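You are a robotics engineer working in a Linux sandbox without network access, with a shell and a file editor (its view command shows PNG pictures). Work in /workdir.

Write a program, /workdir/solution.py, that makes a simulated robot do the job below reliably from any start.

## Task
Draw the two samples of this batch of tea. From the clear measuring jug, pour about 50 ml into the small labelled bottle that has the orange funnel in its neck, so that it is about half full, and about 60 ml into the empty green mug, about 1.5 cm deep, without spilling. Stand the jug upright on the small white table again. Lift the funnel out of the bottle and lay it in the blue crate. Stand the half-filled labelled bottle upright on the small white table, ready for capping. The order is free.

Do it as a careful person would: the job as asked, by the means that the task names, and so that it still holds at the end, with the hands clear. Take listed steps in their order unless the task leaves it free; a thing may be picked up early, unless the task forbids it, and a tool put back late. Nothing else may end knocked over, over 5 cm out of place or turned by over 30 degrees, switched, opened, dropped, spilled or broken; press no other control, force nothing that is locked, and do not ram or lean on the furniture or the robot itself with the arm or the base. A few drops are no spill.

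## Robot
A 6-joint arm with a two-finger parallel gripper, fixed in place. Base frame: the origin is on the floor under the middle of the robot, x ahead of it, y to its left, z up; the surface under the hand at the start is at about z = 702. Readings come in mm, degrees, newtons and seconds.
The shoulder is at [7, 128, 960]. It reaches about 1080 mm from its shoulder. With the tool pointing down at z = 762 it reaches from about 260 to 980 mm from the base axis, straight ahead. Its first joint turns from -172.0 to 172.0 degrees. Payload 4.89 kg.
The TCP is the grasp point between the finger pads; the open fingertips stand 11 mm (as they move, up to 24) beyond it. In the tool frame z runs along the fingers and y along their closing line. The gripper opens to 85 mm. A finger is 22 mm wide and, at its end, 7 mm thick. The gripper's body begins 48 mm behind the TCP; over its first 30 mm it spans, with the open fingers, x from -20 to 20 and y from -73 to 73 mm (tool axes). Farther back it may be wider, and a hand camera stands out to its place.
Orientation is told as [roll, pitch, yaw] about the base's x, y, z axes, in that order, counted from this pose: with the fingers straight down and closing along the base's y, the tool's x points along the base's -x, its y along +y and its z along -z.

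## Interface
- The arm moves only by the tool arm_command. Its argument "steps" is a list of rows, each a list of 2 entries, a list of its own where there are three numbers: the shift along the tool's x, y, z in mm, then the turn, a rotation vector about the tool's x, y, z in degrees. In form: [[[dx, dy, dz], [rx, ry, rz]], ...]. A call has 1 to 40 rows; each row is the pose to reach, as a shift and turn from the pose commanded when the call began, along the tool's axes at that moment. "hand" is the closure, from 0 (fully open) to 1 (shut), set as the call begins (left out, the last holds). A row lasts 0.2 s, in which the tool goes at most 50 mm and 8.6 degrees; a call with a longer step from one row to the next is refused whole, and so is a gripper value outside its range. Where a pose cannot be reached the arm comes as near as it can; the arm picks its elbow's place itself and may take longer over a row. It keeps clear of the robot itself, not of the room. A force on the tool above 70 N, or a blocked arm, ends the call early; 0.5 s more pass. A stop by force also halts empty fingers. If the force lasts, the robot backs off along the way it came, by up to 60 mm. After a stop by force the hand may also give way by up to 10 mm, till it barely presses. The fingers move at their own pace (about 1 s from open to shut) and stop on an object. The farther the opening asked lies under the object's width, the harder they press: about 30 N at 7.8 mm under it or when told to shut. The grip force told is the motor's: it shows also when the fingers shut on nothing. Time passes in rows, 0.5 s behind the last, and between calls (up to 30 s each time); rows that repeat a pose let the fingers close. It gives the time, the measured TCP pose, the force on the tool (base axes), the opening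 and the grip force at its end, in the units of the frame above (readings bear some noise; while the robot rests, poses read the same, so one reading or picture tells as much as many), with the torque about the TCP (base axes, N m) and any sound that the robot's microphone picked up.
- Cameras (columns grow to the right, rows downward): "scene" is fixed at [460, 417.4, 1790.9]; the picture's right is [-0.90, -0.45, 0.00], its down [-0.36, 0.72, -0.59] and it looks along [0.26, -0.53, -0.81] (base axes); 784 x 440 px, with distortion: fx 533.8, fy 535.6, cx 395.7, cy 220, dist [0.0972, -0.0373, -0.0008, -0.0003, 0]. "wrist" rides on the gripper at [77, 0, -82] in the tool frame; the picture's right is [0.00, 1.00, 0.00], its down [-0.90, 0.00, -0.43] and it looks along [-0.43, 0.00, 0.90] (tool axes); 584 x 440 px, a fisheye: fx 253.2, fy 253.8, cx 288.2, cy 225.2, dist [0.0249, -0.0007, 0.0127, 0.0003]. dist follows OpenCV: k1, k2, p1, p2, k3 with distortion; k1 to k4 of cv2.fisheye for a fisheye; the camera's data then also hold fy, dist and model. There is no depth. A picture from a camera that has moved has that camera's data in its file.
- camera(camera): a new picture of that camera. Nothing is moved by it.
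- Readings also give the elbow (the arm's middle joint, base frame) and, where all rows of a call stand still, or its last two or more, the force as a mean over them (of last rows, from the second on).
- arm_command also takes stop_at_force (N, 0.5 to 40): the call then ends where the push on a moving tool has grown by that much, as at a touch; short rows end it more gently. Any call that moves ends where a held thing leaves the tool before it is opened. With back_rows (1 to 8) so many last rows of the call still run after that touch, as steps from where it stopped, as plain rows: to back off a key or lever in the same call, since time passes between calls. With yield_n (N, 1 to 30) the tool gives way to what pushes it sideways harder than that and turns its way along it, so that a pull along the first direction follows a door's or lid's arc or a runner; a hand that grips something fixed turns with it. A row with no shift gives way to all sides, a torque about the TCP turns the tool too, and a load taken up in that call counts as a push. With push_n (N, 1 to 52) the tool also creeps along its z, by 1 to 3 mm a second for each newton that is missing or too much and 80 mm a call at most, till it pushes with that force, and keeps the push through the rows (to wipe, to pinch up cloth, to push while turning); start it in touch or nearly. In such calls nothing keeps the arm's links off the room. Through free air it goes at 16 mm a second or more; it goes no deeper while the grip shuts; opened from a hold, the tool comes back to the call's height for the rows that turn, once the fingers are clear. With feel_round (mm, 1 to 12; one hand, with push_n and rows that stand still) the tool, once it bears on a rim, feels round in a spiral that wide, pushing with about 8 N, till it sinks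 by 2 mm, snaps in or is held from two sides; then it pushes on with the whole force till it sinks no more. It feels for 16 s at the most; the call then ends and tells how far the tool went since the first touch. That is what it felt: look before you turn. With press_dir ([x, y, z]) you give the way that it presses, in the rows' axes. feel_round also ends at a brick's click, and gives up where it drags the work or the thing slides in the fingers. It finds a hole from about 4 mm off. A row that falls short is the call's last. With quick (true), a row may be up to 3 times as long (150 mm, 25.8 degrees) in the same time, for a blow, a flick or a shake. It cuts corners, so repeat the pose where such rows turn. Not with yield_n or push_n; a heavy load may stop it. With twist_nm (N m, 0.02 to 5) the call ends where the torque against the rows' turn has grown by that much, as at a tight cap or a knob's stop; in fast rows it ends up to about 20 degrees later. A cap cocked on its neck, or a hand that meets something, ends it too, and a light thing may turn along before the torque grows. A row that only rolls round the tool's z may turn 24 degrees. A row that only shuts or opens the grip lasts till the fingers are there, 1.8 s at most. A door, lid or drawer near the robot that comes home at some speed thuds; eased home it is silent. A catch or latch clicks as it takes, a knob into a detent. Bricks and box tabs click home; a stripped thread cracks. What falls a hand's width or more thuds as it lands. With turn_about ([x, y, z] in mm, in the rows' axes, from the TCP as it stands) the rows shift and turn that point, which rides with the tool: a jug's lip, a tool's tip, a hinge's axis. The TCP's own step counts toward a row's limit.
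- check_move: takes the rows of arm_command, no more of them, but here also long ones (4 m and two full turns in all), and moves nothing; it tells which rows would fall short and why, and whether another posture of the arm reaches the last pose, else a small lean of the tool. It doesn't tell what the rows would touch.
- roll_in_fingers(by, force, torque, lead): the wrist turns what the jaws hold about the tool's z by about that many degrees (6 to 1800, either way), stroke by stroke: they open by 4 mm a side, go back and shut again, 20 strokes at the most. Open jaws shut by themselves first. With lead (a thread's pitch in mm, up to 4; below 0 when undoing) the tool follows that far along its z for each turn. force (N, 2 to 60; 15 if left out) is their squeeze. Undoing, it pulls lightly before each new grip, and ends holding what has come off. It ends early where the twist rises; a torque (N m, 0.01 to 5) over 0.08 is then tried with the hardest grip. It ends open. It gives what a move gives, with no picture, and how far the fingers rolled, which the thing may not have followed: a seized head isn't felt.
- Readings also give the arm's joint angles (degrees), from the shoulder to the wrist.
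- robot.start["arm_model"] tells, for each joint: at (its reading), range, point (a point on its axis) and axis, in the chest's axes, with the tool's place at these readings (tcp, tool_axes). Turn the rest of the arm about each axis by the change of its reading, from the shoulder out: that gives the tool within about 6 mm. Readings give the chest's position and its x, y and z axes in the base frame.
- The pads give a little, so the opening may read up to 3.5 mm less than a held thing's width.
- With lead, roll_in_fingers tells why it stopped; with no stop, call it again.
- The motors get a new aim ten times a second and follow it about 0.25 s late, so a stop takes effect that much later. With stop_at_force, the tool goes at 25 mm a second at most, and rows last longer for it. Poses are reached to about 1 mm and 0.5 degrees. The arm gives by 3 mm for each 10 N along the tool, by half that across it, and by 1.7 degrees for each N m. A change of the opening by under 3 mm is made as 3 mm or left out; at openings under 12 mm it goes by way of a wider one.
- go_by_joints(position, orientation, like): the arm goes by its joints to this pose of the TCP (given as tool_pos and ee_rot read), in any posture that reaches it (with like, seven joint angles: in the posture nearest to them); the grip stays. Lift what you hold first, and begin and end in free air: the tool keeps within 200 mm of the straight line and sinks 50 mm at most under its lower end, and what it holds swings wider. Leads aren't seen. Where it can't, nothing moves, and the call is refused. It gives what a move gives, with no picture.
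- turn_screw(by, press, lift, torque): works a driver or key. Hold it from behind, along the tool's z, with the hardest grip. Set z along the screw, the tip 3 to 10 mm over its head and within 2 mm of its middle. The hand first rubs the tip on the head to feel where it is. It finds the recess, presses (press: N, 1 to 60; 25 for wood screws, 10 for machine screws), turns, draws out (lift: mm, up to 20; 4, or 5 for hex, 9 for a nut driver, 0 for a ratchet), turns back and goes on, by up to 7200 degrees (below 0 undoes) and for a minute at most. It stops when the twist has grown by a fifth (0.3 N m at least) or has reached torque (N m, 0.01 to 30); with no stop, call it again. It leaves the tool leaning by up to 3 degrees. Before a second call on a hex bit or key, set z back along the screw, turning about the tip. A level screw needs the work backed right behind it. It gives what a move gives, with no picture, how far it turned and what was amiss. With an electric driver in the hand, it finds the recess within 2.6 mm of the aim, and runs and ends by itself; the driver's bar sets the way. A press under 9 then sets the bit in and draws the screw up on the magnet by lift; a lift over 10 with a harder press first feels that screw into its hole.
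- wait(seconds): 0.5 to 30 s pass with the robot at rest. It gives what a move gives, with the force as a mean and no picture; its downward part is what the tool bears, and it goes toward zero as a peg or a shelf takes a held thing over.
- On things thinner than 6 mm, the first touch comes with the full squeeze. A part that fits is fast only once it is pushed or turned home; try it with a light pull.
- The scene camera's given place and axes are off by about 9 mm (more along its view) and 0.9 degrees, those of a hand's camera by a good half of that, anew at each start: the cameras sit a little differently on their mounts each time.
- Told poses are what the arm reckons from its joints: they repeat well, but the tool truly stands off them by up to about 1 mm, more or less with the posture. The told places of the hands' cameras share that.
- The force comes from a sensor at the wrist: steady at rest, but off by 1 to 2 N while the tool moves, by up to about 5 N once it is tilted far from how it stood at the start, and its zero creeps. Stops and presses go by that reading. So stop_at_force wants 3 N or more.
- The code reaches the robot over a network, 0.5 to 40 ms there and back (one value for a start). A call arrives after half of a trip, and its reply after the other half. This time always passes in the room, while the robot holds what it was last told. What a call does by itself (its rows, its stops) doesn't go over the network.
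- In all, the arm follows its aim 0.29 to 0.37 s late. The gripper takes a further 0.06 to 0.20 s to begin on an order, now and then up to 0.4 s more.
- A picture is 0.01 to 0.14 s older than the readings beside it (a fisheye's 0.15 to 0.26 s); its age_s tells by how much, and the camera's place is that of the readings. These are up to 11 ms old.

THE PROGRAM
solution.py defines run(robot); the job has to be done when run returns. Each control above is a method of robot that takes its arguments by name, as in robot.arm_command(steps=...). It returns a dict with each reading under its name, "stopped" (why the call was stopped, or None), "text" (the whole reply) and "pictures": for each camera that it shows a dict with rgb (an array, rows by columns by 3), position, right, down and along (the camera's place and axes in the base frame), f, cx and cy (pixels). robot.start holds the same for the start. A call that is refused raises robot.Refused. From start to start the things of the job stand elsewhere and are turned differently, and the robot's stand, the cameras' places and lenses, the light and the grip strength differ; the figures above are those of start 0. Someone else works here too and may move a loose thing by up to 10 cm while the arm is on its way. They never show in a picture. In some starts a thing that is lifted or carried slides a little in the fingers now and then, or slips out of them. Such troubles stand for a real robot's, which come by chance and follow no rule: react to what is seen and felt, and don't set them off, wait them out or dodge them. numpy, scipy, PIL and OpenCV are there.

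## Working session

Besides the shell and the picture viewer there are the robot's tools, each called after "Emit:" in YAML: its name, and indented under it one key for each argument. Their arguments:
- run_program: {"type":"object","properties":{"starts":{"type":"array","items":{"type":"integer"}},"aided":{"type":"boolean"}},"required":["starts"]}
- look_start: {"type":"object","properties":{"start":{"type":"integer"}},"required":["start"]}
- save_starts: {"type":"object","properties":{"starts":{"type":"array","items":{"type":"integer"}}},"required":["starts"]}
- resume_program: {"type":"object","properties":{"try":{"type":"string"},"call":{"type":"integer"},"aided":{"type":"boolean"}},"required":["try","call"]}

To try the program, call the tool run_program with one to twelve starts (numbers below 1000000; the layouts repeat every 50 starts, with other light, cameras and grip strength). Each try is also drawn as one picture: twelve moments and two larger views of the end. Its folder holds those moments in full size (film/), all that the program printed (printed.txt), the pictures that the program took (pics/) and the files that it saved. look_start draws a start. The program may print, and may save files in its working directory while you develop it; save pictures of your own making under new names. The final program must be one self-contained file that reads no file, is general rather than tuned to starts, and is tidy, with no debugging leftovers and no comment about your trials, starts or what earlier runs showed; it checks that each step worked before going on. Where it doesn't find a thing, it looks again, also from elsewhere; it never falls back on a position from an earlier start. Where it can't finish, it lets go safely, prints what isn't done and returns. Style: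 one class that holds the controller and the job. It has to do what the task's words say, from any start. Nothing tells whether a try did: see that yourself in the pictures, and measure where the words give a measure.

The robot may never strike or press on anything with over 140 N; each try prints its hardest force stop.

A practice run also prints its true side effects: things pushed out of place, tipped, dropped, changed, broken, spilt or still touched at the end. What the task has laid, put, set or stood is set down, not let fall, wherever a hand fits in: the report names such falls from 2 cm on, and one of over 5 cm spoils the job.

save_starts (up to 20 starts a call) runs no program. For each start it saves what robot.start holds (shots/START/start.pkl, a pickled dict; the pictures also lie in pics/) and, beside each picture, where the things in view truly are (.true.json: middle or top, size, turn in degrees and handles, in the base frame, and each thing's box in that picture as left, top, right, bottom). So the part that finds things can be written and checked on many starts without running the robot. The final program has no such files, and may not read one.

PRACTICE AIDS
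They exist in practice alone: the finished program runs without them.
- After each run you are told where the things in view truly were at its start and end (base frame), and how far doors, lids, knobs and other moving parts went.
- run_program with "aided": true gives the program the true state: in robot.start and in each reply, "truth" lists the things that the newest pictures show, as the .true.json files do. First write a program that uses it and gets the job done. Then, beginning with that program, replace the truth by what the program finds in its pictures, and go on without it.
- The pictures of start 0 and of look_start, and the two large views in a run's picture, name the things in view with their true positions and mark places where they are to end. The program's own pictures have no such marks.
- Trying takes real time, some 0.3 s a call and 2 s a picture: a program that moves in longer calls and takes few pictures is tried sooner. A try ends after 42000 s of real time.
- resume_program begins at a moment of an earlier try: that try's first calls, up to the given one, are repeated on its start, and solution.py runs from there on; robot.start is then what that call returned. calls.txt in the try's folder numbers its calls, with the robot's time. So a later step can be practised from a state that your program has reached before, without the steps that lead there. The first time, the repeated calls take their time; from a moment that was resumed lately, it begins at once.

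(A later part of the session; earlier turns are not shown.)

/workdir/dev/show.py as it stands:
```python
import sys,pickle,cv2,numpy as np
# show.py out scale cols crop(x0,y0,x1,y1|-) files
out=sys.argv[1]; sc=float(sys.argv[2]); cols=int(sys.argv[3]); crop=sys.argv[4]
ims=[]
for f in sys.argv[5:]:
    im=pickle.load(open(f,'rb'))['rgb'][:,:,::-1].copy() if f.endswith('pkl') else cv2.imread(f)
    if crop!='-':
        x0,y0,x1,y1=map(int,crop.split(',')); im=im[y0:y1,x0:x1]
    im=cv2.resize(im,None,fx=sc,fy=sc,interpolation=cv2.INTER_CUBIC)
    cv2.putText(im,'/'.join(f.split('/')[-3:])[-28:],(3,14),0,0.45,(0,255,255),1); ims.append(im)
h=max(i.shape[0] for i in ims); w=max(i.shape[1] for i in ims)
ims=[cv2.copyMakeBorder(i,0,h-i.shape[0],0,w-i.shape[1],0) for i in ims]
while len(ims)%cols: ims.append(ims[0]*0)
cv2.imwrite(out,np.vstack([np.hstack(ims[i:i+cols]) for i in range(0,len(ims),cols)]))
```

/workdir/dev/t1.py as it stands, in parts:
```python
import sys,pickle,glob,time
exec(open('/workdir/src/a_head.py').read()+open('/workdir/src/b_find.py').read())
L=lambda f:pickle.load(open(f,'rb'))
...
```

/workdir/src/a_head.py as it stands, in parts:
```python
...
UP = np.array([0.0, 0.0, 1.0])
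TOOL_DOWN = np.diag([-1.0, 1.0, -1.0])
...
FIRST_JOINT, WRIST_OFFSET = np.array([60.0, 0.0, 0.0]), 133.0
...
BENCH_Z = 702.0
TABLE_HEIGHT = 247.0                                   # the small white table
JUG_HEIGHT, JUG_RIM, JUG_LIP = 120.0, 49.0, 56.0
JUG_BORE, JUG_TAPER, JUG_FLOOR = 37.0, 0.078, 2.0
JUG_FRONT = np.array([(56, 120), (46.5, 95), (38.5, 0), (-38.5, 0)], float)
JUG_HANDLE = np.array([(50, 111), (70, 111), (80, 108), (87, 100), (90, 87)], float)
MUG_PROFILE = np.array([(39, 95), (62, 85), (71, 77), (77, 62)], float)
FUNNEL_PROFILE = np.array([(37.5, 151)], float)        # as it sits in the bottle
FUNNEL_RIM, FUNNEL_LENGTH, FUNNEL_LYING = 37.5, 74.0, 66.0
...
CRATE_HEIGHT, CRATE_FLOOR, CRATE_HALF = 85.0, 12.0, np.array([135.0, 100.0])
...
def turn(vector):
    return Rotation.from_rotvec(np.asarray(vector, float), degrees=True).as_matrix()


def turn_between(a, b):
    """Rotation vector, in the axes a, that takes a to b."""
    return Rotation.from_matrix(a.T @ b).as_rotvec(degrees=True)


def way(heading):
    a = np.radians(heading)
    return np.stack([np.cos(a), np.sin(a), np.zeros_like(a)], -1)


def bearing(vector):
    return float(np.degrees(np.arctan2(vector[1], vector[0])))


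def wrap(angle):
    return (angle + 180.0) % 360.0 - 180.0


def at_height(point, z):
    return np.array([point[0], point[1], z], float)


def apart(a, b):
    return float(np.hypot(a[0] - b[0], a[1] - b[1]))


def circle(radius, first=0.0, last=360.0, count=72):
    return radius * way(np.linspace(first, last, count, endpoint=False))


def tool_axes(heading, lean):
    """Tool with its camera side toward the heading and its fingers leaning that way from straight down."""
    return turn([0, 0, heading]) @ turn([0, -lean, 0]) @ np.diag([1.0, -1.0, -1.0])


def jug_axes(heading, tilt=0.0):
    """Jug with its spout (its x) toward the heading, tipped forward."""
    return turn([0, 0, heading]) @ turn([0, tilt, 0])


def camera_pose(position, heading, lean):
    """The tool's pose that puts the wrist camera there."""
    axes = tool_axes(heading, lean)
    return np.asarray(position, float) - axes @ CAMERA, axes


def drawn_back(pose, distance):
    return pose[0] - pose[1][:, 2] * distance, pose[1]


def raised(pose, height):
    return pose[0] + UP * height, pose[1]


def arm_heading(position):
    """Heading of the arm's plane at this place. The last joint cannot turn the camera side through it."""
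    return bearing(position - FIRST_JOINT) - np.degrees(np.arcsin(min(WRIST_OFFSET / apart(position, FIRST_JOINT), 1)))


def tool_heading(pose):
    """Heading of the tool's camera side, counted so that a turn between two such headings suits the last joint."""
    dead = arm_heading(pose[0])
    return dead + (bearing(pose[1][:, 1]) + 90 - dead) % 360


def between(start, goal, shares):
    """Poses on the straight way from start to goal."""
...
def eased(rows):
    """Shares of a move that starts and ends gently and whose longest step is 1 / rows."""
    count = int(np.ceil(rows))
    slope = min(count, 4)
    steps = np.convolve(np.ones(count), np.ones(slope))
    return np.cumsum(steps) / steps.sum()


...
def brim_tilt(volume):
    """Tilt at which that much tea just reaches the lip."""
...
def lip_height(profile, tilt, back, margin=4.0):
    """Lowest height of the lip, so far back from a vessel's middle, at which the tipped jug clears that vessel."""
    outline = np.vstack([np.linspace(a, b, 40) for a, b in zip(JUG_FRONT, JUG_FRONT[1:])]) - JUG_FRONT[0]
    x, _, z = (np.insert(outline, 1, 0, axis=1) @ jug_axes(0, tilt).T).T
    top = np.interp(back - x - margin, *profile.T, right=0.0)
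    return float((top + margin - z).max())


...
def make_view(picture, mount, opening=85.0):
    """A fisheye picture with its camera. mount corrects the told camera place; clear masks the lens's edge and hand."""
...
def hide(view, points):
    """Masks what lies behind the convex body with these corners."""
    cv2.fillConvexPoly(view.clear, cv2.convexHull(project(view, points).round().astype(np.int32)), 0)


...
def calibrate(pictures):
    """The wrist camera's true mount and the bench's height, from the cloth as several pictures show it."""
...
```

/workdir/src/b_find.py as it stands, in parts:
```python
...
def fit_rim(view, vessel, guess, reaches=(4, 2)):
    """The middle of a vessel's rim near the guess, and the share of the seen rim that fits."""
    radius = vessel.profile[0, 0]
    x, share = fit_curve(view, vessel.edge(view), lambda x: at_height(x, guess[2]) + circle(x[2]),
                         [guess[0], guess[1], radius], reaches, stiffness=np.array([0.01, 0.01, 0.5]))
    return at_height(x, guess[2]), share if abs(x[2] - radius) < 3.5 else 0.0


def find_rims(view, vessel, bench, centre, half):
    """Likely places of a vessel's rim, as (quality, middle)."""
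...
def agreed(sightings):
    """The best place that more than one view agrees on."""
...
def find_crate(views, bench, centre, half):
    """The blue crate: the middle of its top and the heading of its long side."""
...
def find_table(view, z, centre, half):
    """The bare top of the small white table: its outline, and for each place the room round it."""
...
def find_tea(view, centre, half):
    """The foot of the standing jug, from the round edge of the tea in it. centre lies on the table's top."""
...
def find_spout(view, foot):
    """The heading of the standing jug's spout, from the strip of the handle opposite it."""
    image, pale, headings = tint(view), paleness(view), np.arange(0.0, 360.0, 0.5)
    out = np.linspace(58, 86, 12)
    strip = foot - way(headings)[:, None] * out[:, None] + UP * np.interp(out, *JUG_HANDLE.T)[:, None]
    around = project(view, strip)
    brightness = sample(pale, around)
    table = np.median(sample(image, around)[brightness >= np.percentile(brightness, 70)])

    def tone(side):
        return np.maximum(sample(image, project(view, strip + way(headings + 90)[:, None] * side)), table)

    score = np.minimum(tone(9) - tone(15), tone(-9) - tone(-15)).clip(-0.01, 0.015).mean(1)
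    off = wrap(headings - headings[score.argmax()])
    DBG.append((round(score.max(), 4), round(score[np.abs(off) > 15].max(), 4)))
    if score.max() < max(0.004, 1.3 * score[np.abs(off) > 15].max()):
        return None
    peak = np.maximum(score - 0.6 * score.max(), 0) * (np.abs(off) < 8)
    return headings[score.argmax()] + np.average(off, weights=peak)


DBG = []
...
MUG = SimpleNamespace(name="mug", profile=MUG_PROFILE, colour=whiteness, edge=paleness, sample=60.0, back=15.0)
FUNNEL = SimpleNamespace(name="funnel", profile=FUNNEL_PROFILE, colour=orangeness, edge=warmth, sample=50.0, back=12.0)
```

View /workdir/pics/a.png

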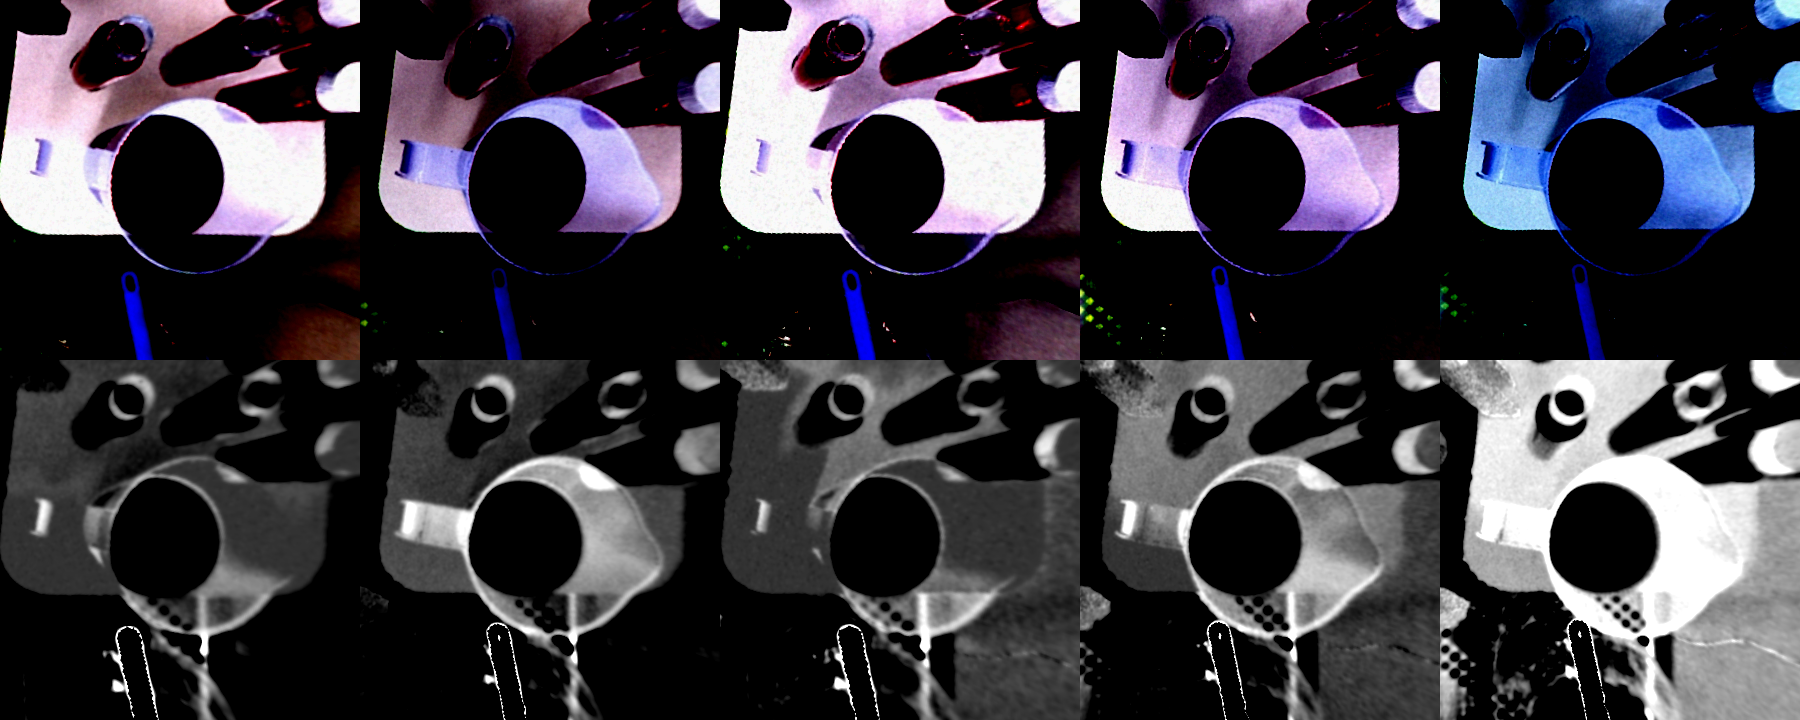

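```bash
cd /workdir && python3 - <<'EOF'
s=open('src/a_head.py').read()
s=s.replace("JUG_HANDLE = np.array([(50, 111), (70, 111), (80, 108), (87, 100), (90, 87)], float)",
"JUG_HANDLE = np.array([(57, 111), (63, 111), (69, 111), (75, 110), (80, 107), (83, 104), (85, 101), (87, 97),\n                       (88, 93), (88, 89)], float)")
open('src/a_head.py','w').write(s)
s=open('src/b_find.py').read()
s=s.replace('''    out = np.linspace(58, 86, 12)
    strip = foot - way(headings)[:, None] * out[:, None] + UP * np.interp(out, *JUG_HANDLE.T)[:, None]
''','''    strip = foot - way(headings)[:, None] * JUG_HANDLE[:, :1] + UP * JUG_HANDLE[:, 1:]
''').replace("clip(-0.01, 0.015)","clip(-0.01, 0.02)")
open('src/b_find.py','w').write(s)
EOF
python3 dev/t1.py | grep '|'
cat > src/c_job.py <<'EOF'


# ---------------------------------------------------------------- the job

GRIP_LEAN, GRIP_PLACE = 35.0, np.array([-63.0, 0.0, 97.0])     # the tool on the handle, in the jug's frame
HAND_POINTS = np.array([(0, y, 15) for y in (-30, 30)] + [(x, y, -50) for x in (-20, 20) for y in (-73, 0, 73)]
                       + [(x, y, z) for x in (-45, 45) for y in (-50, 50) for z in (-110, -170, -240)]
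                       + [(100, y, z) for y in (-25, 25) for z in (-65, -110)], float)
JUG_POINTS = np.vstack([circle(39 + z / 12, count=12) + UP * z for z in (0, 40, 80, 120)]
                       + [(JUG_LIP, 0, JUG_HEIGHT), (-92, 0, 87), (-85, 0, 37)])
BENCH_AREA = (np.array([560.0, -130.0]), np.array([380.0, 560.0]))
TABLE_AREA = (np.array([940.0, -50.0]), np.array([240.0, 440.0]))
SURVEY = [((530, -130, 1290), 180, 5), ((500, 40, 1170), 100, 8), ((530, -70, 1170), 25, 8)]
SECOND_SURVEY = [((400, 150, 1120), 60, 10), ((680, 130, 1120), 110, 10), ((450, -330, 1200), 140, 10),
                 ((420, 200, 1200), 180, 10)]


class TeaSampler:
    """The arm's controller and the job. A step that cannot be done raises RuntimeError."""

    def __init__(self, robot):
        self.robot = robot
        self.read(robot.start)
        self.mount, self.bench = np.zeros(6), BENCH_Z
        self.places = {}                # middles of the mug's and the funnel's rims
        self.crate = self.table = self.jug = None
        self.held = None                # name of what the fingers hold
        self.hold = None                # the held jug's foot and axes in the tool frame
        self.volume = None              # tea in the jug
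        self.poured = {MUG.name: 0.0, FUNNEL.name: 0.0}
        self.lag = 0.0                  # ml by which a pour stays behind what its tilt should give

    # ------------------------------------------------------------ moving

    def read(self, reply):
        self.reply = reply
        axes = Rotation.from_euler("xyz", reply["ee_rot"], degrees=True).as_matrix() @ TOOL_DOWN
        self.pose = np.array(reply["tool_pos"], float), axes
        self.width = float(reply["gripper_width"])

    def rows(self, poses):
        position, axes = self.pose
        return [[((p - position) @ axes).tolist(), turn_between(axes, r).tolist()] for p, r in poses]

    def line(self, start, goal, speed, spin):
        angle = sum(np.linalg.norm(turn_between(a[1], b[1]))
                    for a, b in zip([start] + between(start, goal, (0.25, 0.5, 0.75)), between(start, goal, (0.25, 0.5, 0.75, 1))))
        return between(start, goal, eased(max(np.linalg.norm(goal[0] - start[0]) / speed, angle / spin, 1)))

    def can_reach(self, *poses):
        """Whether the arm can go from where it is through these poses."""
        path = [p for a, b in zip((self.pose,) + poses, poses) for p in between(a, b, (1 / 3, 2 / 3, 1))]
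        try:
            reply = self.robot.check_move(steps=self.rows(path))
        except self.robot.Refused:
            return False
        return not re.search(r"row \d", str(reply.get("would fall short", "")))

    def follow(self, poses, **options):
        """Runs through the poses, one a row. Gives the reason of a stop, or None."""
        for part in np.array_split(np.arange(len(poses)), -(-len(poses) // 40)):
            self.read(self.robot.arm_command(steps=self.rows([poses[i] for i in part]), **options))
            if self.reply["stopped"]:
                return self.reply["stopped"]
        return None

    def travel(self, poses, **options):
        """Follows the poses and makes sure that the tool arrives and keeps what it holds."""
        stop = self.follow(poses, **options)
        self.check_hold()
        if stop or np.linalg.norm(self.pose[0] - poses[-1][0]) > 6:
            raise RuntimeError(f"a move fell short ({stop or 'out of reach'})")

    def move(self, goal, speed=45.0, spin=7.5, **options):
        self.travel(self.line(self.pose, goal, speed, spin), **options)

    def cross(self, goal, height, speed=45.0, spin=7.5):
        """Goes to the goal at no less than that height of the TCP."""
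        for pose, target in ((self.pose, self.pose), (goal, goal)):
            if pose[0][2] < height - 5:
                self.move(raised(target, height - pose[0][2]), speed, spin)
        self.move(goal, speed, spin)

    def touch_down(self, goal, force):
        """Lowers what is held through the goal till it bears. Gives the height over the goal at which it did."""
        deepest = raised(goal, -10.0)
        count = int(np.linalg.norm(deepest[0] - self.pose[0]) / 1.5) + 1
        self.follow(between(self.pose, deepest, np.arange(1, count + 1) / count), stop_at_force=force)
        self.check_hold()
        if self.pose[0][2] < deepest[0][2] + 1.5:
            raise RuntimeError(f"nothing bears the {self.held}")
        return self.pose[0][2] - goal[0][2]

    def grip(self, opening):
        still = [[[0, 0, 0], [0, 0, 0]]] * (3 + int(abs(opening - self.width) / 17))
        self.read(self.robot.arm_command(steps=still, hand=closure(opening)))

    def take(self, name, opening, narrowest, widest):
        self.grip(opening)
        if not narrowest < self.width < widest:
            raise RuntimeError(f"the fingers missed the {name}")
        self.held, self.held_width = name, self.width

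    def release(self, opening):
        self.grip(opening)
        self.held = self.hold = None

    def check_hold(self):
        if self.held and (self.width < self.held_width - 4 or self.reply["gripper_force"] < 3):
            name, self.held, self.hold = self.held, None, None
            raise RuntimeError(f"the {name} slipped out of the fingers")

    def rest(self, seconds):
        self.read(self.robot.wait(seconds=seconds))
        self.check_hold()

    # ------------------------------------------------------------ looking

    def snap(self, settle=0.5):
        self.rest(settle)
        return self.robot.camera(camera="wrist")["pictures"]["wrist"]

    def look(self, settle=0.5):
        return make_view(self.snap(settle), self.mount, self.width)

    def survey(self):
        """Calibrates the camera on the cloth and finds the mug, the funnel and the crate."""
        pictures, fit = [self.robot.start["pictures"]["wrist"]], None
        for places in [SURVEY] + [[place] for place in SECOND_SURVEY]:
            for place in places:
                self.move(camera_pose(*place))
                pictures.append(self.snap())
            fit = fit or calibrate(pictures)
            if fit is None:
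                continue
            self.mount, self.bench = fit
            views = [make_view(picture, self.mount) for picture in pictures]
            for vessel in (MUG, FUNNEL):
                self.places[vessel.name] = agreed([s for v in views for s in find_rims(v, vessel, self.bench, *BENCH_AREA)])
            self.crate = find_crate(views, self.bench, *BENCH_AREA)
            if self.crate and all(place is not None for place in self.places.values()):
                return
        raise RuntimeError("the mug, the funnel and the crate were not all found")

    def survey_table(self):
        for place in ((720, -40, 1330), (700, 80, 1280), (720, -180, 1280)):
            self.move(camera_pose(place, 20, 32))
            self.table = find_table(self.look(), self.bench + TABLE_HEIGHT, *TABLE_AREA)
            if self.table:
                return
        raise RuntimeError("the white table was not found")

    def clearance(self, points, but=None):
        """The least gap between these points and the things of the job."""
        flat, z = points[:, :2], points[:, 2] - self.bench
        gaps = [z * 2]
        for vessel in (MUG, FUNNEL):
            if vessel.name != but and self.places.get(vessel.name) is not None:
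                out = np.linalg.norm(flat - self.places[vessel.name][:2], axis=1) - vessel.profile[-1, 0]
                gaps.append(np.maximum(out, z - vessel.profile[0, 1]))
        if but != "crate":
            out = np.abs((flat - self.crate.middle[:2]) @ turn([0, 0, self.crate.heading])[:2, :2]) - CRATE_HALF
            gaps.append(np.maximum(out.max(1), z - CRATE_HEIGHT))
        if but != "table":
            low, high = self.table.outline.min(0), self.table.outline.max(0)
            gaps.append(np.maximum(low[0] - 10 - flat[:, 0], z - TABLE_HEIGHT - JUG_HEIGHT))
        return float(np.min(gaps))

    def room_for(self, poses, but=None):
        body = HAND_POINTS if self.hold is None else np.vstack([HAND_POINTS, self.hold[0] + JUG_POINTS @ self.hold[1].T])
        return self.clearance(np.vstack([position + body @ axes.T for position, axes in poses]), but)

    # ------------------------------------------------------------ the jug

    def over_jug(self, foot, height):
        """A pose that looks down into a jug standing there."""
        heading = arm_heading(foot) + 16
        return camera_pose(foot - way(heading) * 75 + UP * height, heading, GRIP_LEAN)

    def find_jug(self):
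        """Searches along the white table, then takes a close look."""
        z = self.bench + TABLE_HEIGHT
        low, high = self.table.outline.min(0), self.table.outline.max(0)
        posts = [np.array([low[0] + 100, y, z]) for y in np.linspace(high[1] - 90, low[1] + 90, 3)]
        for post in ([self.jug.foot] if self.jug else []) + posts:
            self.move(self.over_jug(post, 345))
            foot = find_tea(self.look(), post, 190)
            for height in (270, 285, 262):
                if foot is None:
                    break
                self.move(self.over_jug(foot, height))
                view = self.look()
                seen, foot = foot, find_tea(view, foot, 120)
                heading = None if foot is None or apart(foot, seen) > 25 else find_spout(view, foot)
                if heading is not None:
                    self.jug = SimpleNamespace(foot=foot, heading=heading)
                    return
        raise RuntimeError("the jug was not found")

    def handle_pose(self, short=0.0):
        axes = jug_axes(self.jug.heading)
        return self.jug.foot + axes @ (GRIP_PLACE - [short, 0, 0]), tool_axes(self.jug.heading, GRIP_LEAN)

    def turn_jug(self):
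        """Turns the jug on its foot by a pinch on the rim, so that the handle comes round clear of the other things."""
        foot, heading = self.jug.foot, self.jug.heading
        crowd = bearing(self.table.outline.mean(0) - foot[:2]) + 180
        wanted = (arm_heading(foot) + 18 - crowd) % 360 - (heading - crowd) % 360
        strokes = np.ceil(abs(wanted) / 105)
        near = bearing(FIRST_JOINT - foot)

        def pinch(angle):
            axes = tool_axes(angle - 90, 0) @ turn([np.degrees(JUG_TAPER), 0, 0])
            return foot + way(angle) * (JUG_RIM - 2.5) + UP * (JUG_HEIGHT - 6), axes

        for by in (wanted / strokes, wanted / (strokes + 1), wanted / (strokes + 3)):
            first = min((heading + side * off for side in (-1, 1) for off in range(50, 135, 5)),
                        key=lambda a: abs(wrap(a + by / 2 - near)))
            arc = [pinch(first + by * share) for share in eased(abs(by) / 5)]
            if self.can_reach(raised(pinch(first), 55), pinch(first), arc[len(arc) // 2], arc[-1], raised(arc[-1], 55)):
                break
        else:
            raise RuntimeError("the jug's rim is out of reach")
        self.move(raised(pinch(first), 55), hand=closure(30))
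        seen = find_tea(self.look(), foot, 120)
        if seen is not None and apart(seen, foot) > 6:
            return
        self.move(pinch(first), 12)
        self.grip(0)
        self.travel(arc)
        self.grip(30)
        self.move(raised(self.pose, 55), 20, hand=closure(30))
        self.grip(85)

    def take_jug(self):
        for _ in range(8):
            self.find_jug()
            ready = drawn_back(self.handle_pose(9), 65)
            if not (0 < wrap(self.jug.heading - arm_heading(ready[0])) < 45 and self.can_reach(ready, self.handle_pose())):
                self.turn_jug()
                continue
            self.move(ready, hand=closure(48))
            view = self.look()
            foot = find_tea(view, self.jug.foot, 30)
            if foot is not None and apart(foot, self.jug.foot) < 5:
                break
            self.move(raised(self.pose, 40), hand=0.0)
        else:
            raise RuntimeError("the jug's handle could not be brought in reach")
        self.move(self.handle_pose(9), 15)
        self.grip(29)
        self.move(self.handle_pose(), 3)
        self.take("jug", 0, 18, 27)
        position, axes = self.pose
        upright = jug_axes(self.jug.heading)
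        self.hold = upright @ -(GRIP_PLACE - [2, 0, 0]) @ axes, axes.T @ upright
        self.jug.foot = position + axes @ self.hold[0]
        self.move(raised(self.pose, 22), 6)
        self.move(self.porch(), 22)

    def carry_pose(self, lip, heading, tilt=0.0):
        """The tool's pose that brings the held jug's lip there."""
        foot, axes = self.hold
        tool = jug_axes(heading, tilt) @ axes.T
        return lip - tool @ (foot + axes @ [JUG_LIP, 0, JUG_HEIGHT]), tool

    def stand_pose(self, foot, heading):
        return self.carry_pose(foot + way(heading) * JUG_LIP + UP * JUG_HEIGHT, heading)

    def porch(self):
        """The held jug just off the table's front, a little higher than its top."""
        back = (self.jug.foot[0] - self.table.outline[:, 0].min() + 100) / way(self.jug.heading)[0]
        return self.stand_pose(self.jug.foot - way(self.jug.heading) * back + UP * 22, self.jug.heading)

    def carry(self, goal):
        self.move(goal, 22, 4)

    def gauge(self, view):
        """Takes from the picture how the jug sits in the hand, and masks it. Gives the tea in it, if that shows."""
        position, axes = self.pose
        jug = find_held_jug(view, position + axes @ self.hold[0], axes @ self.hold[1])
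        if jug:
            self.hold = (jug.foot - position) @ axes, axes.T @ jug.axes
        hide(view, position + (self.hold[0] + JUG_POINTS[:-2] * [1.05, 1.05, 1] @ self.hold[1].T) @ axes.T)
        return jug.volume if jug else None

    def pour_path(self, vessel, heading, tilts, extra=0.0):
        """Poses that keep the lip over the vessel, as low as each tilt allows."""
        lip = self.places[vessel.name] - way(heading) * vessel.back
        heights = [max(lip_height(vessel.profile, tilt, vessel.back), vessel.profile[0, 1] + 27) for tilt in tilts]
        return [self.carry_pose(at_height(lip, self.bench + z), heading, tilt)
                for z, tilt in zip(np.add(heights, extra), tilts)]

    def way_in(self, vessel, heading, tilt):
        """From upright, high over the vessel, down to that tilt."""
        shares = np.r_[0, eased(max(tilt / 3, 8))]
        top = self.carry_height() - lip_height(vessel.profile, 0, vessel.back) - self.bench
        return self.pour_path(vessel, heading, shares * tilt, (1 - shares) * top)

    def carry_height(self):
        return self.bench + FUNNEL_PROFILE[0, 1] + JUG_HEIGHT + 30

    def side_poses(self, vessel, heading):
        """The jug upright beside the vessel, where the camera sees both; those with room first."""
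        place = self.places[vessel.name]
        side = 0.66 * (self.carry_height() + 88 - place[2])
        poses = [self.carry_pose(at_height(place + way(heading) * 80 + way(heading + s) * side, self.carry_height()), heading)
                 for s in (-90, 90)]
        return sorted((p for p in poses if self.room_for([p]) > 15), key=lambda p: apart(p[0], self.pose[0]))

    def pour_heading(self, vessel):
        """The heading with the most room for the jug and the hand that the arm can pour from."""
        first, last = brim_tilt(self.volume) - 7, brim_tilt(self.volume - vessel.sample) + 5
        options = []
        for off in range(25, 200, 10):
            heading = arm_heading(self.places[vessel.name]) + off
            path = self.way_in(vessel, heading, first) + self.pour_path(vessel, heading, [(first + last) / 2, last])
            room = self.room_for(path, but=vessel.name)
            if room > 6:
                options.append((min(room, 35) - abs(off - 55) / 10, heading, path))
        for _, heading, path in sorted(options, key=lambda option: -option[0]):
            if self.can_reach(path[0], path[-3], path[-1]):
                return heading
        raise RuntimeError(f"there is no room to pour into the {vessel.name}")

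    def sight(self, vessel):
        """Finds the vessel anew with the jug in hand."""
        heading = self.pour_heading(vessel)
        for turned in (0, 45, -30, 90):
            for pose in self.side_poses(vessel, heading + turned):
                if self.can_reach(pose):
                    self.carry(pose)
                    view = self.look()
                    self.gauge(view)
                    found = find_rims(view, vessel, self.bench, self.places[vessel.name], 130)
                    if found:
                        self.places[vessel.name] = max(found, key=lambda s: s[0])[1]
                        return
        raise RuntimeError(f"the {vessel.name} is not to be seen")

    def measure(self):
        """The tea in the upright jug, once it has come to rest."""
        for shift in ((0, 0, 0), (-30, -40, 0), (-30, 40, 20)):
            if any(shift):
                self.carry((self.pose[0] + shift, self.pose[1]))
            volume = self.gauge(self.look(1.5))
            if volume is not None:
                return volume
        raise RuntimeError("the tea in the jug cannot be measured")

    def pour_once(self, vessel, amount):
        """One brisk pour, as a trickle would run down the jug's wall. False if the vessel wasn't under the lip."""
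        heading = self.pour_heading(vessel)
        first = brim_tilt(self.volume) - 7
        way_in = self.way_in(vessel, heading, first)
        self.carry(way_in[0])
        self.travel(way_in[1:])
        view = self.look(0.7)
        self.gauge(view)
        place = self.places[vessel.name]
        seen, share = fit_rim(view, vessel, place, (8, 4, 2))
        there = share > 0.6 and apart(seen, place) < 10
        self.note("pre", vessel.name, (seen - place)[:2], share)
        if there:
            self.places[vessel.name] = seen
            last = brim_tilt(self.volume - amount - 35 - self.lag)
            forth = np.linspace(first, last, int(np.ceil((last - first) / 4)) + 1)[1:]
            back = np.linspace(last, first - 2, int(np.ceil((last - first + 2) / 7.5)) + 1)[1:]
            self.travel(self.pour_path(vessel, heading, np.r_[first, first, forth, [last] * 6, back]))
            self.rest(1.0)
        self.travel(self.way_in(vessel, heading, first - 2)[-2::-1])
        if there:
            left = self.measure()
            self.note("poured", vessel.name, amount, self.volume, first, last, heading, self.volume - left)
            self.poured[vessel.name] += self.volume - left
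            self.lag += float(np.clip(0.7 * (amount - (self.volume - left)), -10, 10))
            self.volume = left
        return there

    def pour(self, vessel):
        for _ in range(4):
            missing = vessel.sample - self.poured[vessel.name]
            if missing < 7:
                return
            self.sight(vessel)
            self.pour_once(vessel, missing)
        if vessel.sample - self.poured[vessel.name] >= 7:
            raise RuntimeError(f"too little tea went into the {vessel.name}")

    def put_jug_back(self):
        porch = self.porch()
        self.carry((porch[0] - way(self.jug.heading) * 30, porch[1]))
        self.gauge(self.look())
        goal = self.stand_pose(self.jug.foot, self.jug.heading)
        self.carry(raised(goal, 22))
        self.move(raised(goal, 7), 5)
        self.note("jug down", self.touch_down(goal, 4.0))
        self.release(45)
        self.move(drawn_back((self.pose[0] - way(self.jug.heading) * 5, self.pose[1]), 75), 20)
        self.grip(85)
        if find_tea(self.look(), self.jug.foot, 30) is None:
            self.find_jug()

    def draw_samples(self):
        self.take_jug()
        self.volume = self.measure()
        self.pour(MUG)
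        self.pour(FUNNEL)
        self.put_jug_back()

    # ------------------------------------------------------------ the funnel and the bottle

    def above_bench(self, place, height, lean):
        """A pose with the camera looking down on the place from that height over it."""
        for off in (100, 160, 40):
            heading = arm_heading(place) + off
            pose = camera_pose(place - way(heading) * height * np.tan(np.radians(lean - 14)) + UP * height, heading, lean)
            if self.room_for([pose]) > 15 and self.can_reach(pose):
                return pose
        raise RuntimeError("no view from above is in reach")

    def leave_table(self):
        self.move((np.array([self.table.outline[:, 0].min() - 150, self.pose[0][1], self.pose[0][2] + 30]), self.pose[1]))

    def take_funnel(self):
        for height in (230, 330, 230, 230):
            place = self.places[FUNNEL.name]
            self.move(self.above_bench(place, height, 14))
            found = find_rims(self.look(), FUNNEL, self.bench, place, 130)
            if not found:
                continue
            self.places[FUNNEL.name] = max(found, key=lambda s: s[0])[1]
            if apart(self.places[FUNNEL.name], place) > 25:
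                continue
            place = self.places[FUNNEL.name]
            grips = [(place - UP, tool_axes(arm_heading(place) + off, -28)) for off in (180, 150, 210, 120, 240)]
            grip = next((g for g in grips if self.room_for([g], but=FUNNEL.name) > 15
                         and self.can_reach(drawn_back(g, 70), g)), None)
            if grip is None:
                break
            self.move(drawn_back(grip, 70))
            seen, share = fit_rim(self.look(), FUNNEL, place)
            self.note("funnel", (seen - place)[:2], share)
            if share > 0.5 and apart(seen, place) < 4:
                self.move(grip, 15)
                self.take("funnel", 70, 66, 80)
                self.move(raised(self.pose, 75), 12)
                return
        raise RuntimeError("the funnel could not be gripped")

    def lay_funnel(self):
        def lying(heading):
            height = CRATE_FLOOR + FUNNEL_RIM * np.sin(np.radians(FUNNEL_LYING))
            return at_height(self.crate.middle - way(heading) * 8, self.bench + height), tool_axes(heading, FUNNEL_LYING - 28)

        goals = [lying(self.crate.heading + side + off) for off in (0, 20, -20, 40, -40) for side in (90, -90)]
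        goal = next((g for g in goals if self.can_reach(raised(g, 190), g)), None)
        if goal is None:
            raise RuntimeError("the crate is out of reach")
        self.move(raised(goal, 190))
        self.look()
        self.move(raised(goal, 12), 25)
        self.note("funnel down", self.touch_down(goal, 3.0))
        self.look()
        self.release(85)
        self.move(raised(drawn_back(self.pose, 40), 150), 25)
        self.look()

    def stand_bottle(self):
        foot = at_height(self.places.pop(FUNNEL.name), self.bench)
        grips = [(foot + UP * 76, tool_axes(arm_heading(foot) + off, 25)) for off in range(30, 200, 15)]
        grips.sort(key=lambda g: -min(self.room_for([g]), 30))
        grip = next(g for g in grips if self.can_reach(drawn_back(g, 110), g))
        heading = tool_heading(grip)
        self.move(camera_pose(foot - way(heading) * 170 + UP * 290, heading, 45))
        self.look()
        self.move(drawn_back(grip, 110), hand=closure(66))
        self.look()
        self.move(grip, 20)
        self.take("bottle", 30, 33, 43)
        self.look()
        z = self.bench + TABLE_HEIGHT
        self.move(raised(self.pose, 130), 20)
        middle = self.table.places[np.argmax(np.minimum(self.table.room, 45) - self.table.places[:, 0] / 50)]
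        heading = arm_heading(middle) + 20
        self.move((at_height(middle - way(heading) * 220, z + 76 + 130), tool_axes(heading, 25)), 30, 5)
        self.look()
        goal = middle + UP * 76, tool_axes(heading, 25)
        self.move(raised(goal, 60), 30)
        self.move(raised(goal, 7), 15)
        self.note("bottle down", middle, self.touch_down(goal, 3.0))
        self.release(62)
        self.move(drawn_back(self.pose, 110), 20)
        self.look()

    def note(self, *items):
        print(self.reply["clock"], *[np.round(i, 1) if not isinstance(i, str) else i for i in items])

    def run(self):
        self.survey()
        self.survey_table()
        self.draw_samples()
        self.leave_table()
        self.take_funnel()
        self.lay_funnel()
        self.stand_bottle()


def closure(opening):
    return float(np.clip(1 - opening / 85.0, 0, 1))


def run(robot):
    TeaSampler(robot).run()
EOF
cat > dev/build.sh <<'EOF'
#!/bin/bash
# builds solution.py from src, with optional dev files appended
cd /workdir; cat src/a_head.py src/b_find.py src/c_job.py "$@" > solution.py; python3 -c "import ast;ast.parse(open('solution.py').read())"; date
EOF
chmod +x dev/build.sh
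cat > dev/dbg.py <<'EOF'


_held = find_held_jug
def find_held_jug(*a):
    j = _held(*a); print('  held', None if j is None else (*j.dbg, j.volume and round(j.volume, 1))); return j
_fj = TeaSampler.find_jug
def _fj2(self):
    _fj(self); self.note('jug', self.jug.foot, self.jug.heading, np.array(DBG[-1]) * 1000)
TeaSampler.find_jug = _fj2
_sv = TeaSampler.survey
def _sv2(self):
    _sv(self); self.note('survey', self.mount, self.bench, self.places['mug'][:2], self.places['funnel'][:2], self.crate.middle[:2], self.crate.heading)
    print(self.robot.check_move(steps=[[[0,0,10],[0,0,0]]])['text'])
TeaSampler.survey = _sv2
_tr = TeaSampler.travel
def _tr2(self, poses, **o):
    try: _tr(self, poses, **o)
    finally:
        e = np.linalg.norm(self.pose[0] - poses[-1][0]); a = np.linalg.norm(turn_between(self.pose[1], poses[-1][1]))
        if e > 2 or a > 0.8: self.note('  off', self.pose[0] - poses[-1][0], a, str(self.reply['stopped']))
TeaSampler.travel = _tr2
EOF
dev/build.sh dev/dbg.py
```

```text
    | [-3.7 -0.2] 0.3 0.019 0.004 | [-4.6 -0.3] 0.0 0.019 0.003 | None 0.1
    | [ 0.3 -0.2] -0.2 0.011 0.004 | [ 0.3 -0.3] -0.0 0.020 0.002 | None 0.2
    | [-0.4  0.2] 0.5 0.007 0.003 | [-0.6  0.1] 0.4 0.006 0.002 | None 0.2
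    | [-1. -1.] 1.0 0.020 0.002 | [-1.9 -0.8] 1.1 0.020 0.002 | None 0.2
    | [-1.1 -0.1] 0.1 0.020 0.002 | [-1.2 -0.1] 0.2 0.020 0.002 | None 0.1
    | [ 0.3 -0.7] -0.2 0.019 0.002 | [-0.1 -0.4] 0.3 0.008 0.002 | None 0.1
    | [-0.5 -0.9] 0.0 0.020 0.004 | [-0.9 -1. ] 0.2 0.016 0.005 | None 0.1
    | [-0.2 -1.4] -0.2 0.018 0.003 | [-0.4 -1.4] -0.3 0.018 0.003 | None 0.2
    | [-0.  -1.8] -0.0 0.020 0.004 | [-0.2 -1.9] 0.1 0.018 0.004 | None 0.1
    | [-0.5 -1.2] 0.6 0.020 0.004 | [-0.2 -1.3] 0.4 0.020 0.002 | None 0.1
    | [ 0.9 -1.2] -0.2 0.020 0.004 | [ 0.3 -1.4] -0.1 0.020 0.005 | None 0.2
    | [0.2 0. ] -0.2 0.018 0.004 | [ 0.2 -0.1] -0.1 0.019 0.004 | None 0.1
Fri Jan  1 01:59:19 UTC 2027
```

Emit:
run_program:
  starts: [0,17]

```text
start 0: the program crashed; ended at 148 s after 105 calls; force stops 0; side effects: none; picture: runs/013_start0/film.png
truly, at the start (base frame, mm): measuring jug middle [907.0, 81.0, 1009.0], turned 10.0 degrees; labelled sample bottle middle [570.0, -100.0, 756.0], turned -90.0 degrees; tasting mug middle [439.0, 35.0, 749.0], turned 146.0 degrees; white lap table top [965.0, -100.0, 949.0], turned -90.0 degrees; small orange funnel middle [570.0, -100.0, 815.0], turned -90.0 degrees; crate top [503.0, -442.0, 714.0], turned 62.0 degrees; blue bottle cap middle [256.0, 474.0, 862.0], turned -70.0 degrees
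truly, at the end (base frame, mm): measuring jug middle [909.0, 82.0, 1009.0], turned 10.0 degrees; labelled sample bottle middle [570.0, -100.0, 756.0], turned -90.0 degrees; tasting mug middle [439.0, 35.0, 749.0], turned 146.0 degrees; white lap table top [965.0, -100.0, 949.0], turned -90.0 degrees; small orange funnel middle [570.0, -100.0, 815.0], turned -89.0 degrees; crate top [503.0, -442.0, 714.0], turned 62.0 degrees; open tea bottle middle [890.0, -105.0, 1003.0], turned 50.0 degrees; open tea bottle middle [892.0, -5.0, 1003.0], turned -20.0 degrees; bottle crate middle [503.0, -442.0, 745.0], turned 62.0 degrees; white screw cap middle [927.0, -220.0, 956.0], turned 120.0 degrees; white screw cap middle [942.0, -186.0, 956.0], turned -90.0 degrees; white lap table middle [956.0, -101.0, 932.0], turned -90.0 degrees; white screw cap middle [927.0, -259.0, 956.0], turned -30.0 degrees; open tea bottle middle [974.0, -8.0, 1003.0], turned -90.0 degrees
13.1 survey [-2.8  5.4  5.3  0.1 -0.  -0.2] 702.0 [454.5  25.4] [570.7 -99.8] [ 505. -435.] 63.0
every row is in reach
25.2 jug [921.2  83.8 949. ] 10.0 [18.7  3.4]
  held (array([-1.8, -0.3,  1.7,  0. , -0.7]), 0.78, 0.98, np.float64(372.6))
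  held (array([ 0.5, -0.3,  0.2, -0.1, -0.1]), 0.88, 1.0, np.float64(369.4))
  held (array([-0.3,  0.1, -0.3, -0.2,  0.1]), 0.92, 0.65, np.float64(356.8))
55.3 pre mug [ 0.5 -0.3] 1.0
  held (array([ 0.3, -0. ,  0.3,  0.2,  0.1]), 0.87, 1.0, np.float64(315.7))
66.1 poured mug 60.0 372.6 32.5 49.0 39.0 56.9
  held (array([-0.1, -0.2, -0.3,  0.1, -0.2]), 0.9, 1.0, np.float64(316.0))
  held (array([-0.4,  0.2, -0.4, -0. ,  0.2]), 0.91, 0.71, np.float64(302.1))
78.0 pre funnel [-0.   0.2] 1.0
  held (array([ 0.5, -0. ,  0.3, -0.2, -0.1]), 0.89, 1.0, np.float64(267.3))
89.0 poured funnel 50.0 315.7 38.4 53.0 29.0 48.4
  held (array([-0.2, -0. ,  0.1,  0. ,  0.1]), 0.78, 1.0, np.float64(268.9))
101.5 jug down 1.1
119.5 funnel [0.8 1.2] 0.4
129.2 funnel [1.9 0.1] 0.2
138.9 funnel [0.6 1.7] 0.4
148.4 funnel [1.4 1.3] 0.2
Traceback (most recent call last):
  File "solution.py", line 1028, in run
    TeaSampler(robot).run()
    ~~~~~~~~~~~~~~~~~~~~~^^
  File "solution.py", line 1018, in run
    self.take_funnel()
    ~~~~~~~~~~~~~~~~^^
  File "solution.py", line 963, in take_funnel
    raise RuntimeError("the funnel could not be gripped")
RuntimeError: the funnel could not be gripped

start 17: the program crashed; ended at 44 s after 28 calls; force stops 0; side effects: none; picture: runs/013_start17/film.png
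truly, at the start (base frame, mm): measuring jug middle [874.0, 146.0, 1009.0], turned 179.0 degrees; labelled sample bottle middle [570.0, -50.0, 756.0], turned -90.0 degrees; tasting mug middle [342.0, -18.0, 749.0], turned -108.0 degrees; white lap table top [965.0, -50.0, 949.0], turned -90.0 degrees; small orange funnel middle [570.0, -50.0, 815.0], turned -90.0 degrees; crate top [515.0, -359.0, 714.0], turned 7.0 degrees
truly, at the end (base frame, mm): measuring jug middle [851.0, 156.0, 1009.0], turned -85.0 degrees; labelled sample bottle middle [570.0, -50.0, 756.0], turned -90.0 degrees; tasting mug middle [342.0, -18.0, 749.0], turned -108.0 degrees; small orange funnel middle [570.0, -50.0, 815.0], turned -90.0 degrees; crate top [515.0, -359.0, 714.0], turned 7.0 degrees; open tea bottle middle [893.0, 45.0, 1003.0], turned -20.0 degrees; open tea bottle middle [975.0, 41.0, 1003.0], turned -90.0 degrees; white screw cap middle [1026.0, 75.0, 1053.0], turned -90.0 degrees; white screw cap middle [1027.0, 21.0, 1053.0], turned -43.0 degrees; small tea bottle middle [1026.0, 75.0, 1003.0], turned -90.0 degrees; small tea bottle middle [1027.0, 21.0, 1003.0], turned -43.0 degrees; white screw cap middle [1035.0, -26.0, 1053.0], turned 4.0 degrees; white screw cap middle [1085.0, 72.0, 1053.0], turned -121.0 degrees; white lap table middle [955.0, -51.0, 932.0], turned -90.0 degrees; white screw cap middle [1025.0, -69.0, 1053.0], turned 51.0 degrees; small tea bottle middle [1035.0, -26.0, 1003.0], turned 4.0 degrees
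12.8 survey [ 4.2 -0.8  0.7  0.1  0.7 -0. ] 702.0 [347.4  -1.7] [569.9 -50.8] [ 515. -350.] 6.0
every row is in reach
25.7 jug [857. 145. 949.] 180.0 [20.  4.]
39.2   off [-0.2  2.4  1.1] 2.7 None
43.5   off [ -2.5  -2.1 -10.1] 0.0 None
Traceback (most recent call last):
  File "solution.py", line 1028, in run
    TeaSampler(robot).run()
    ~~~~~~~~~~~~~~~~~~~~~^^
  File "solution.py", line 1016, in run
    self.draw_samples()
    ~~~~~~~~~~~~~~~~~^^
  File "solution.py", line 919, in draw_samples
    self.take_jug()
    ~~~~~~~~~~~~~^^
  File "solution.py", line 754, in take_jug
    self.turn_jug()
    ~~~~~~~~~~~~~^^
  File "solution.py", line 746, in turn_jug
    self.move(raised(self.pose, 55), 20, hand=closure(30))
    ~~~~~~~~~^^^^^^^^^^^^^^^^^^^^^^^^^^^^^^^^^^^^^^^^^^^^^
  File "solution.py", line 589, in move
    self.travel(self.line(self.pose, goal, speed, spin), **options)
    ~~~~~~~~~~~^^^^^^^^^^^^^^^^^^^^^^^^^^^^^^^^^^^^^^^^^^^^^^^^^^^^
  File "solution.py", line 1045, in _tr2
    try: _tr(self, poses, **o)
         ~~~^^^^^^^^^^^^^^^^^^
  File "solution.py", line 586, in travel
    raise RuntimeError(f"a move fell short ({stop or 'out of reach'})")
RuntimeError: a move fell short (out of reach)
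```

View /workdir/runs/013_start0/film.png

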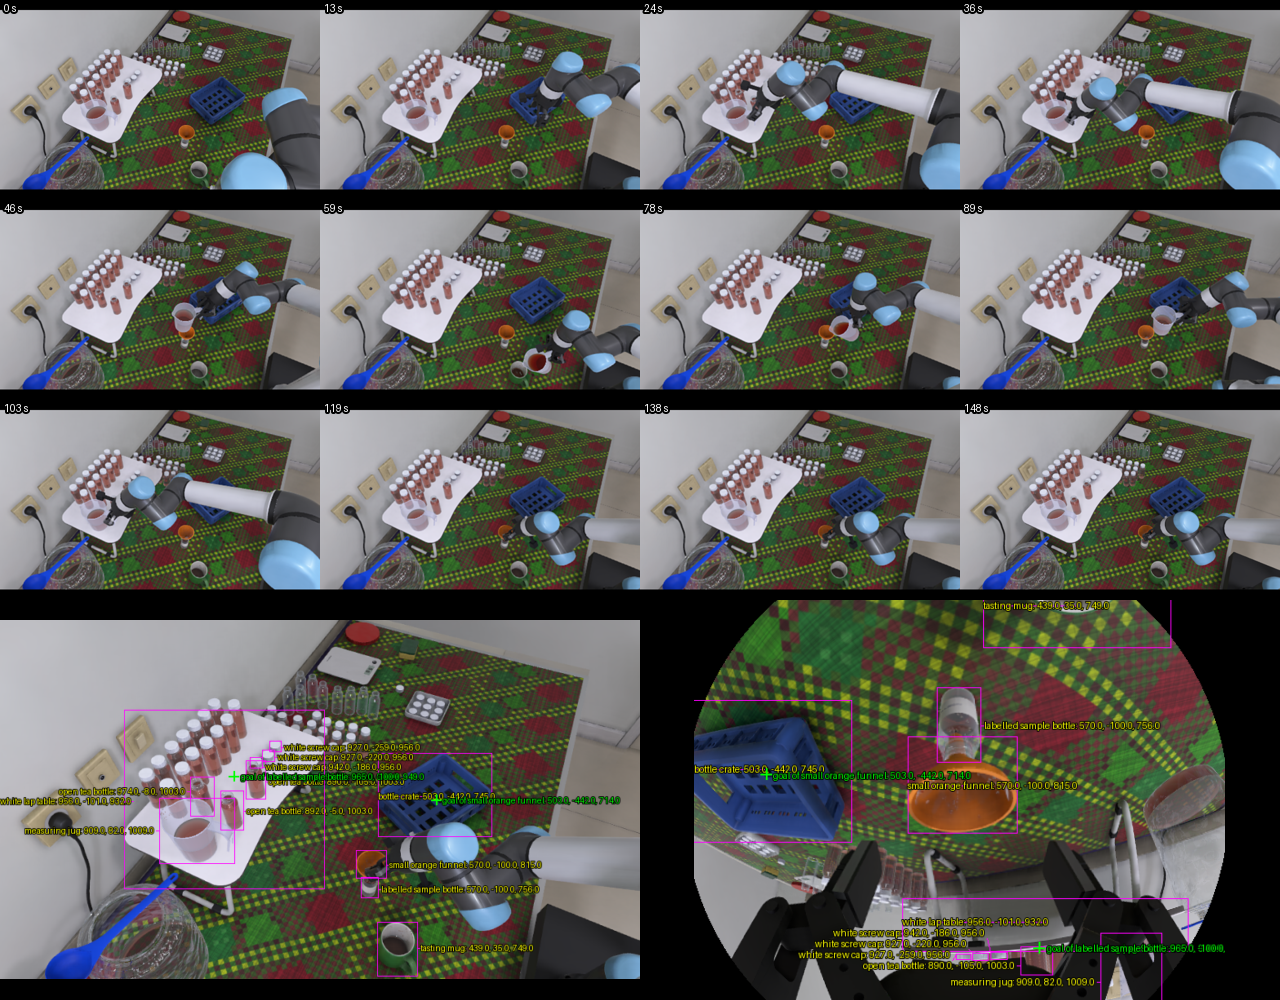

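```bash
cd /workdir && wc -l src/*; ls runs/013_start0/pics/*wrist.png | tr '\n' ' '; python3 dev/show.py pics/a.png 0.62 5 - $(ls runs/013_start0/pics/*wrist.png | sed -n 2,21p)
```

```text
  353 src/a_head.py
  161 src/b_find.py
  514 src/c_job.py
 1028 total
runs/013_start0/pics/000_wrist.png runs/013_start0/pics/003_wrist.png runs/013_start0/pics/007_wrist.png runs/013_start0/pics/011_wrist.png runs/013_start0/pics/016_wrist.png runs/013_start0/pics/019_wrist.png runs/013_start0/pics/023_wrist.png runs/013_start0/pics/027_wrist.png runs/013_start0/pics/038_wrist.png runs/013_start0/pics/044_wrist.png runs/013_start0/pics/050_wrist.png runs/013_start0/pics/057_wrist.png runs/013_start0/pics/062_wrist.png runs/013_start0/pics/068_wrist.png runs/013_start0/pics/076_wrist.png runs/013_start0/pics/079_wrist.png runs/013_start0/pics/089_wrist.png runs/013_start0/pics/095_wrist.png runs/013_start0/pics/100_wrist.png runs/013_start0/pics/104_wrist.png runs/013_start0/pics/109_wrist.png runs/013_start0/pics/113_wrist.png runs/013_start0/pics/118_wrist.png runs/013_start0/pics/122_wrist.png runs/013_start0/pics/127_wrist.png 
```

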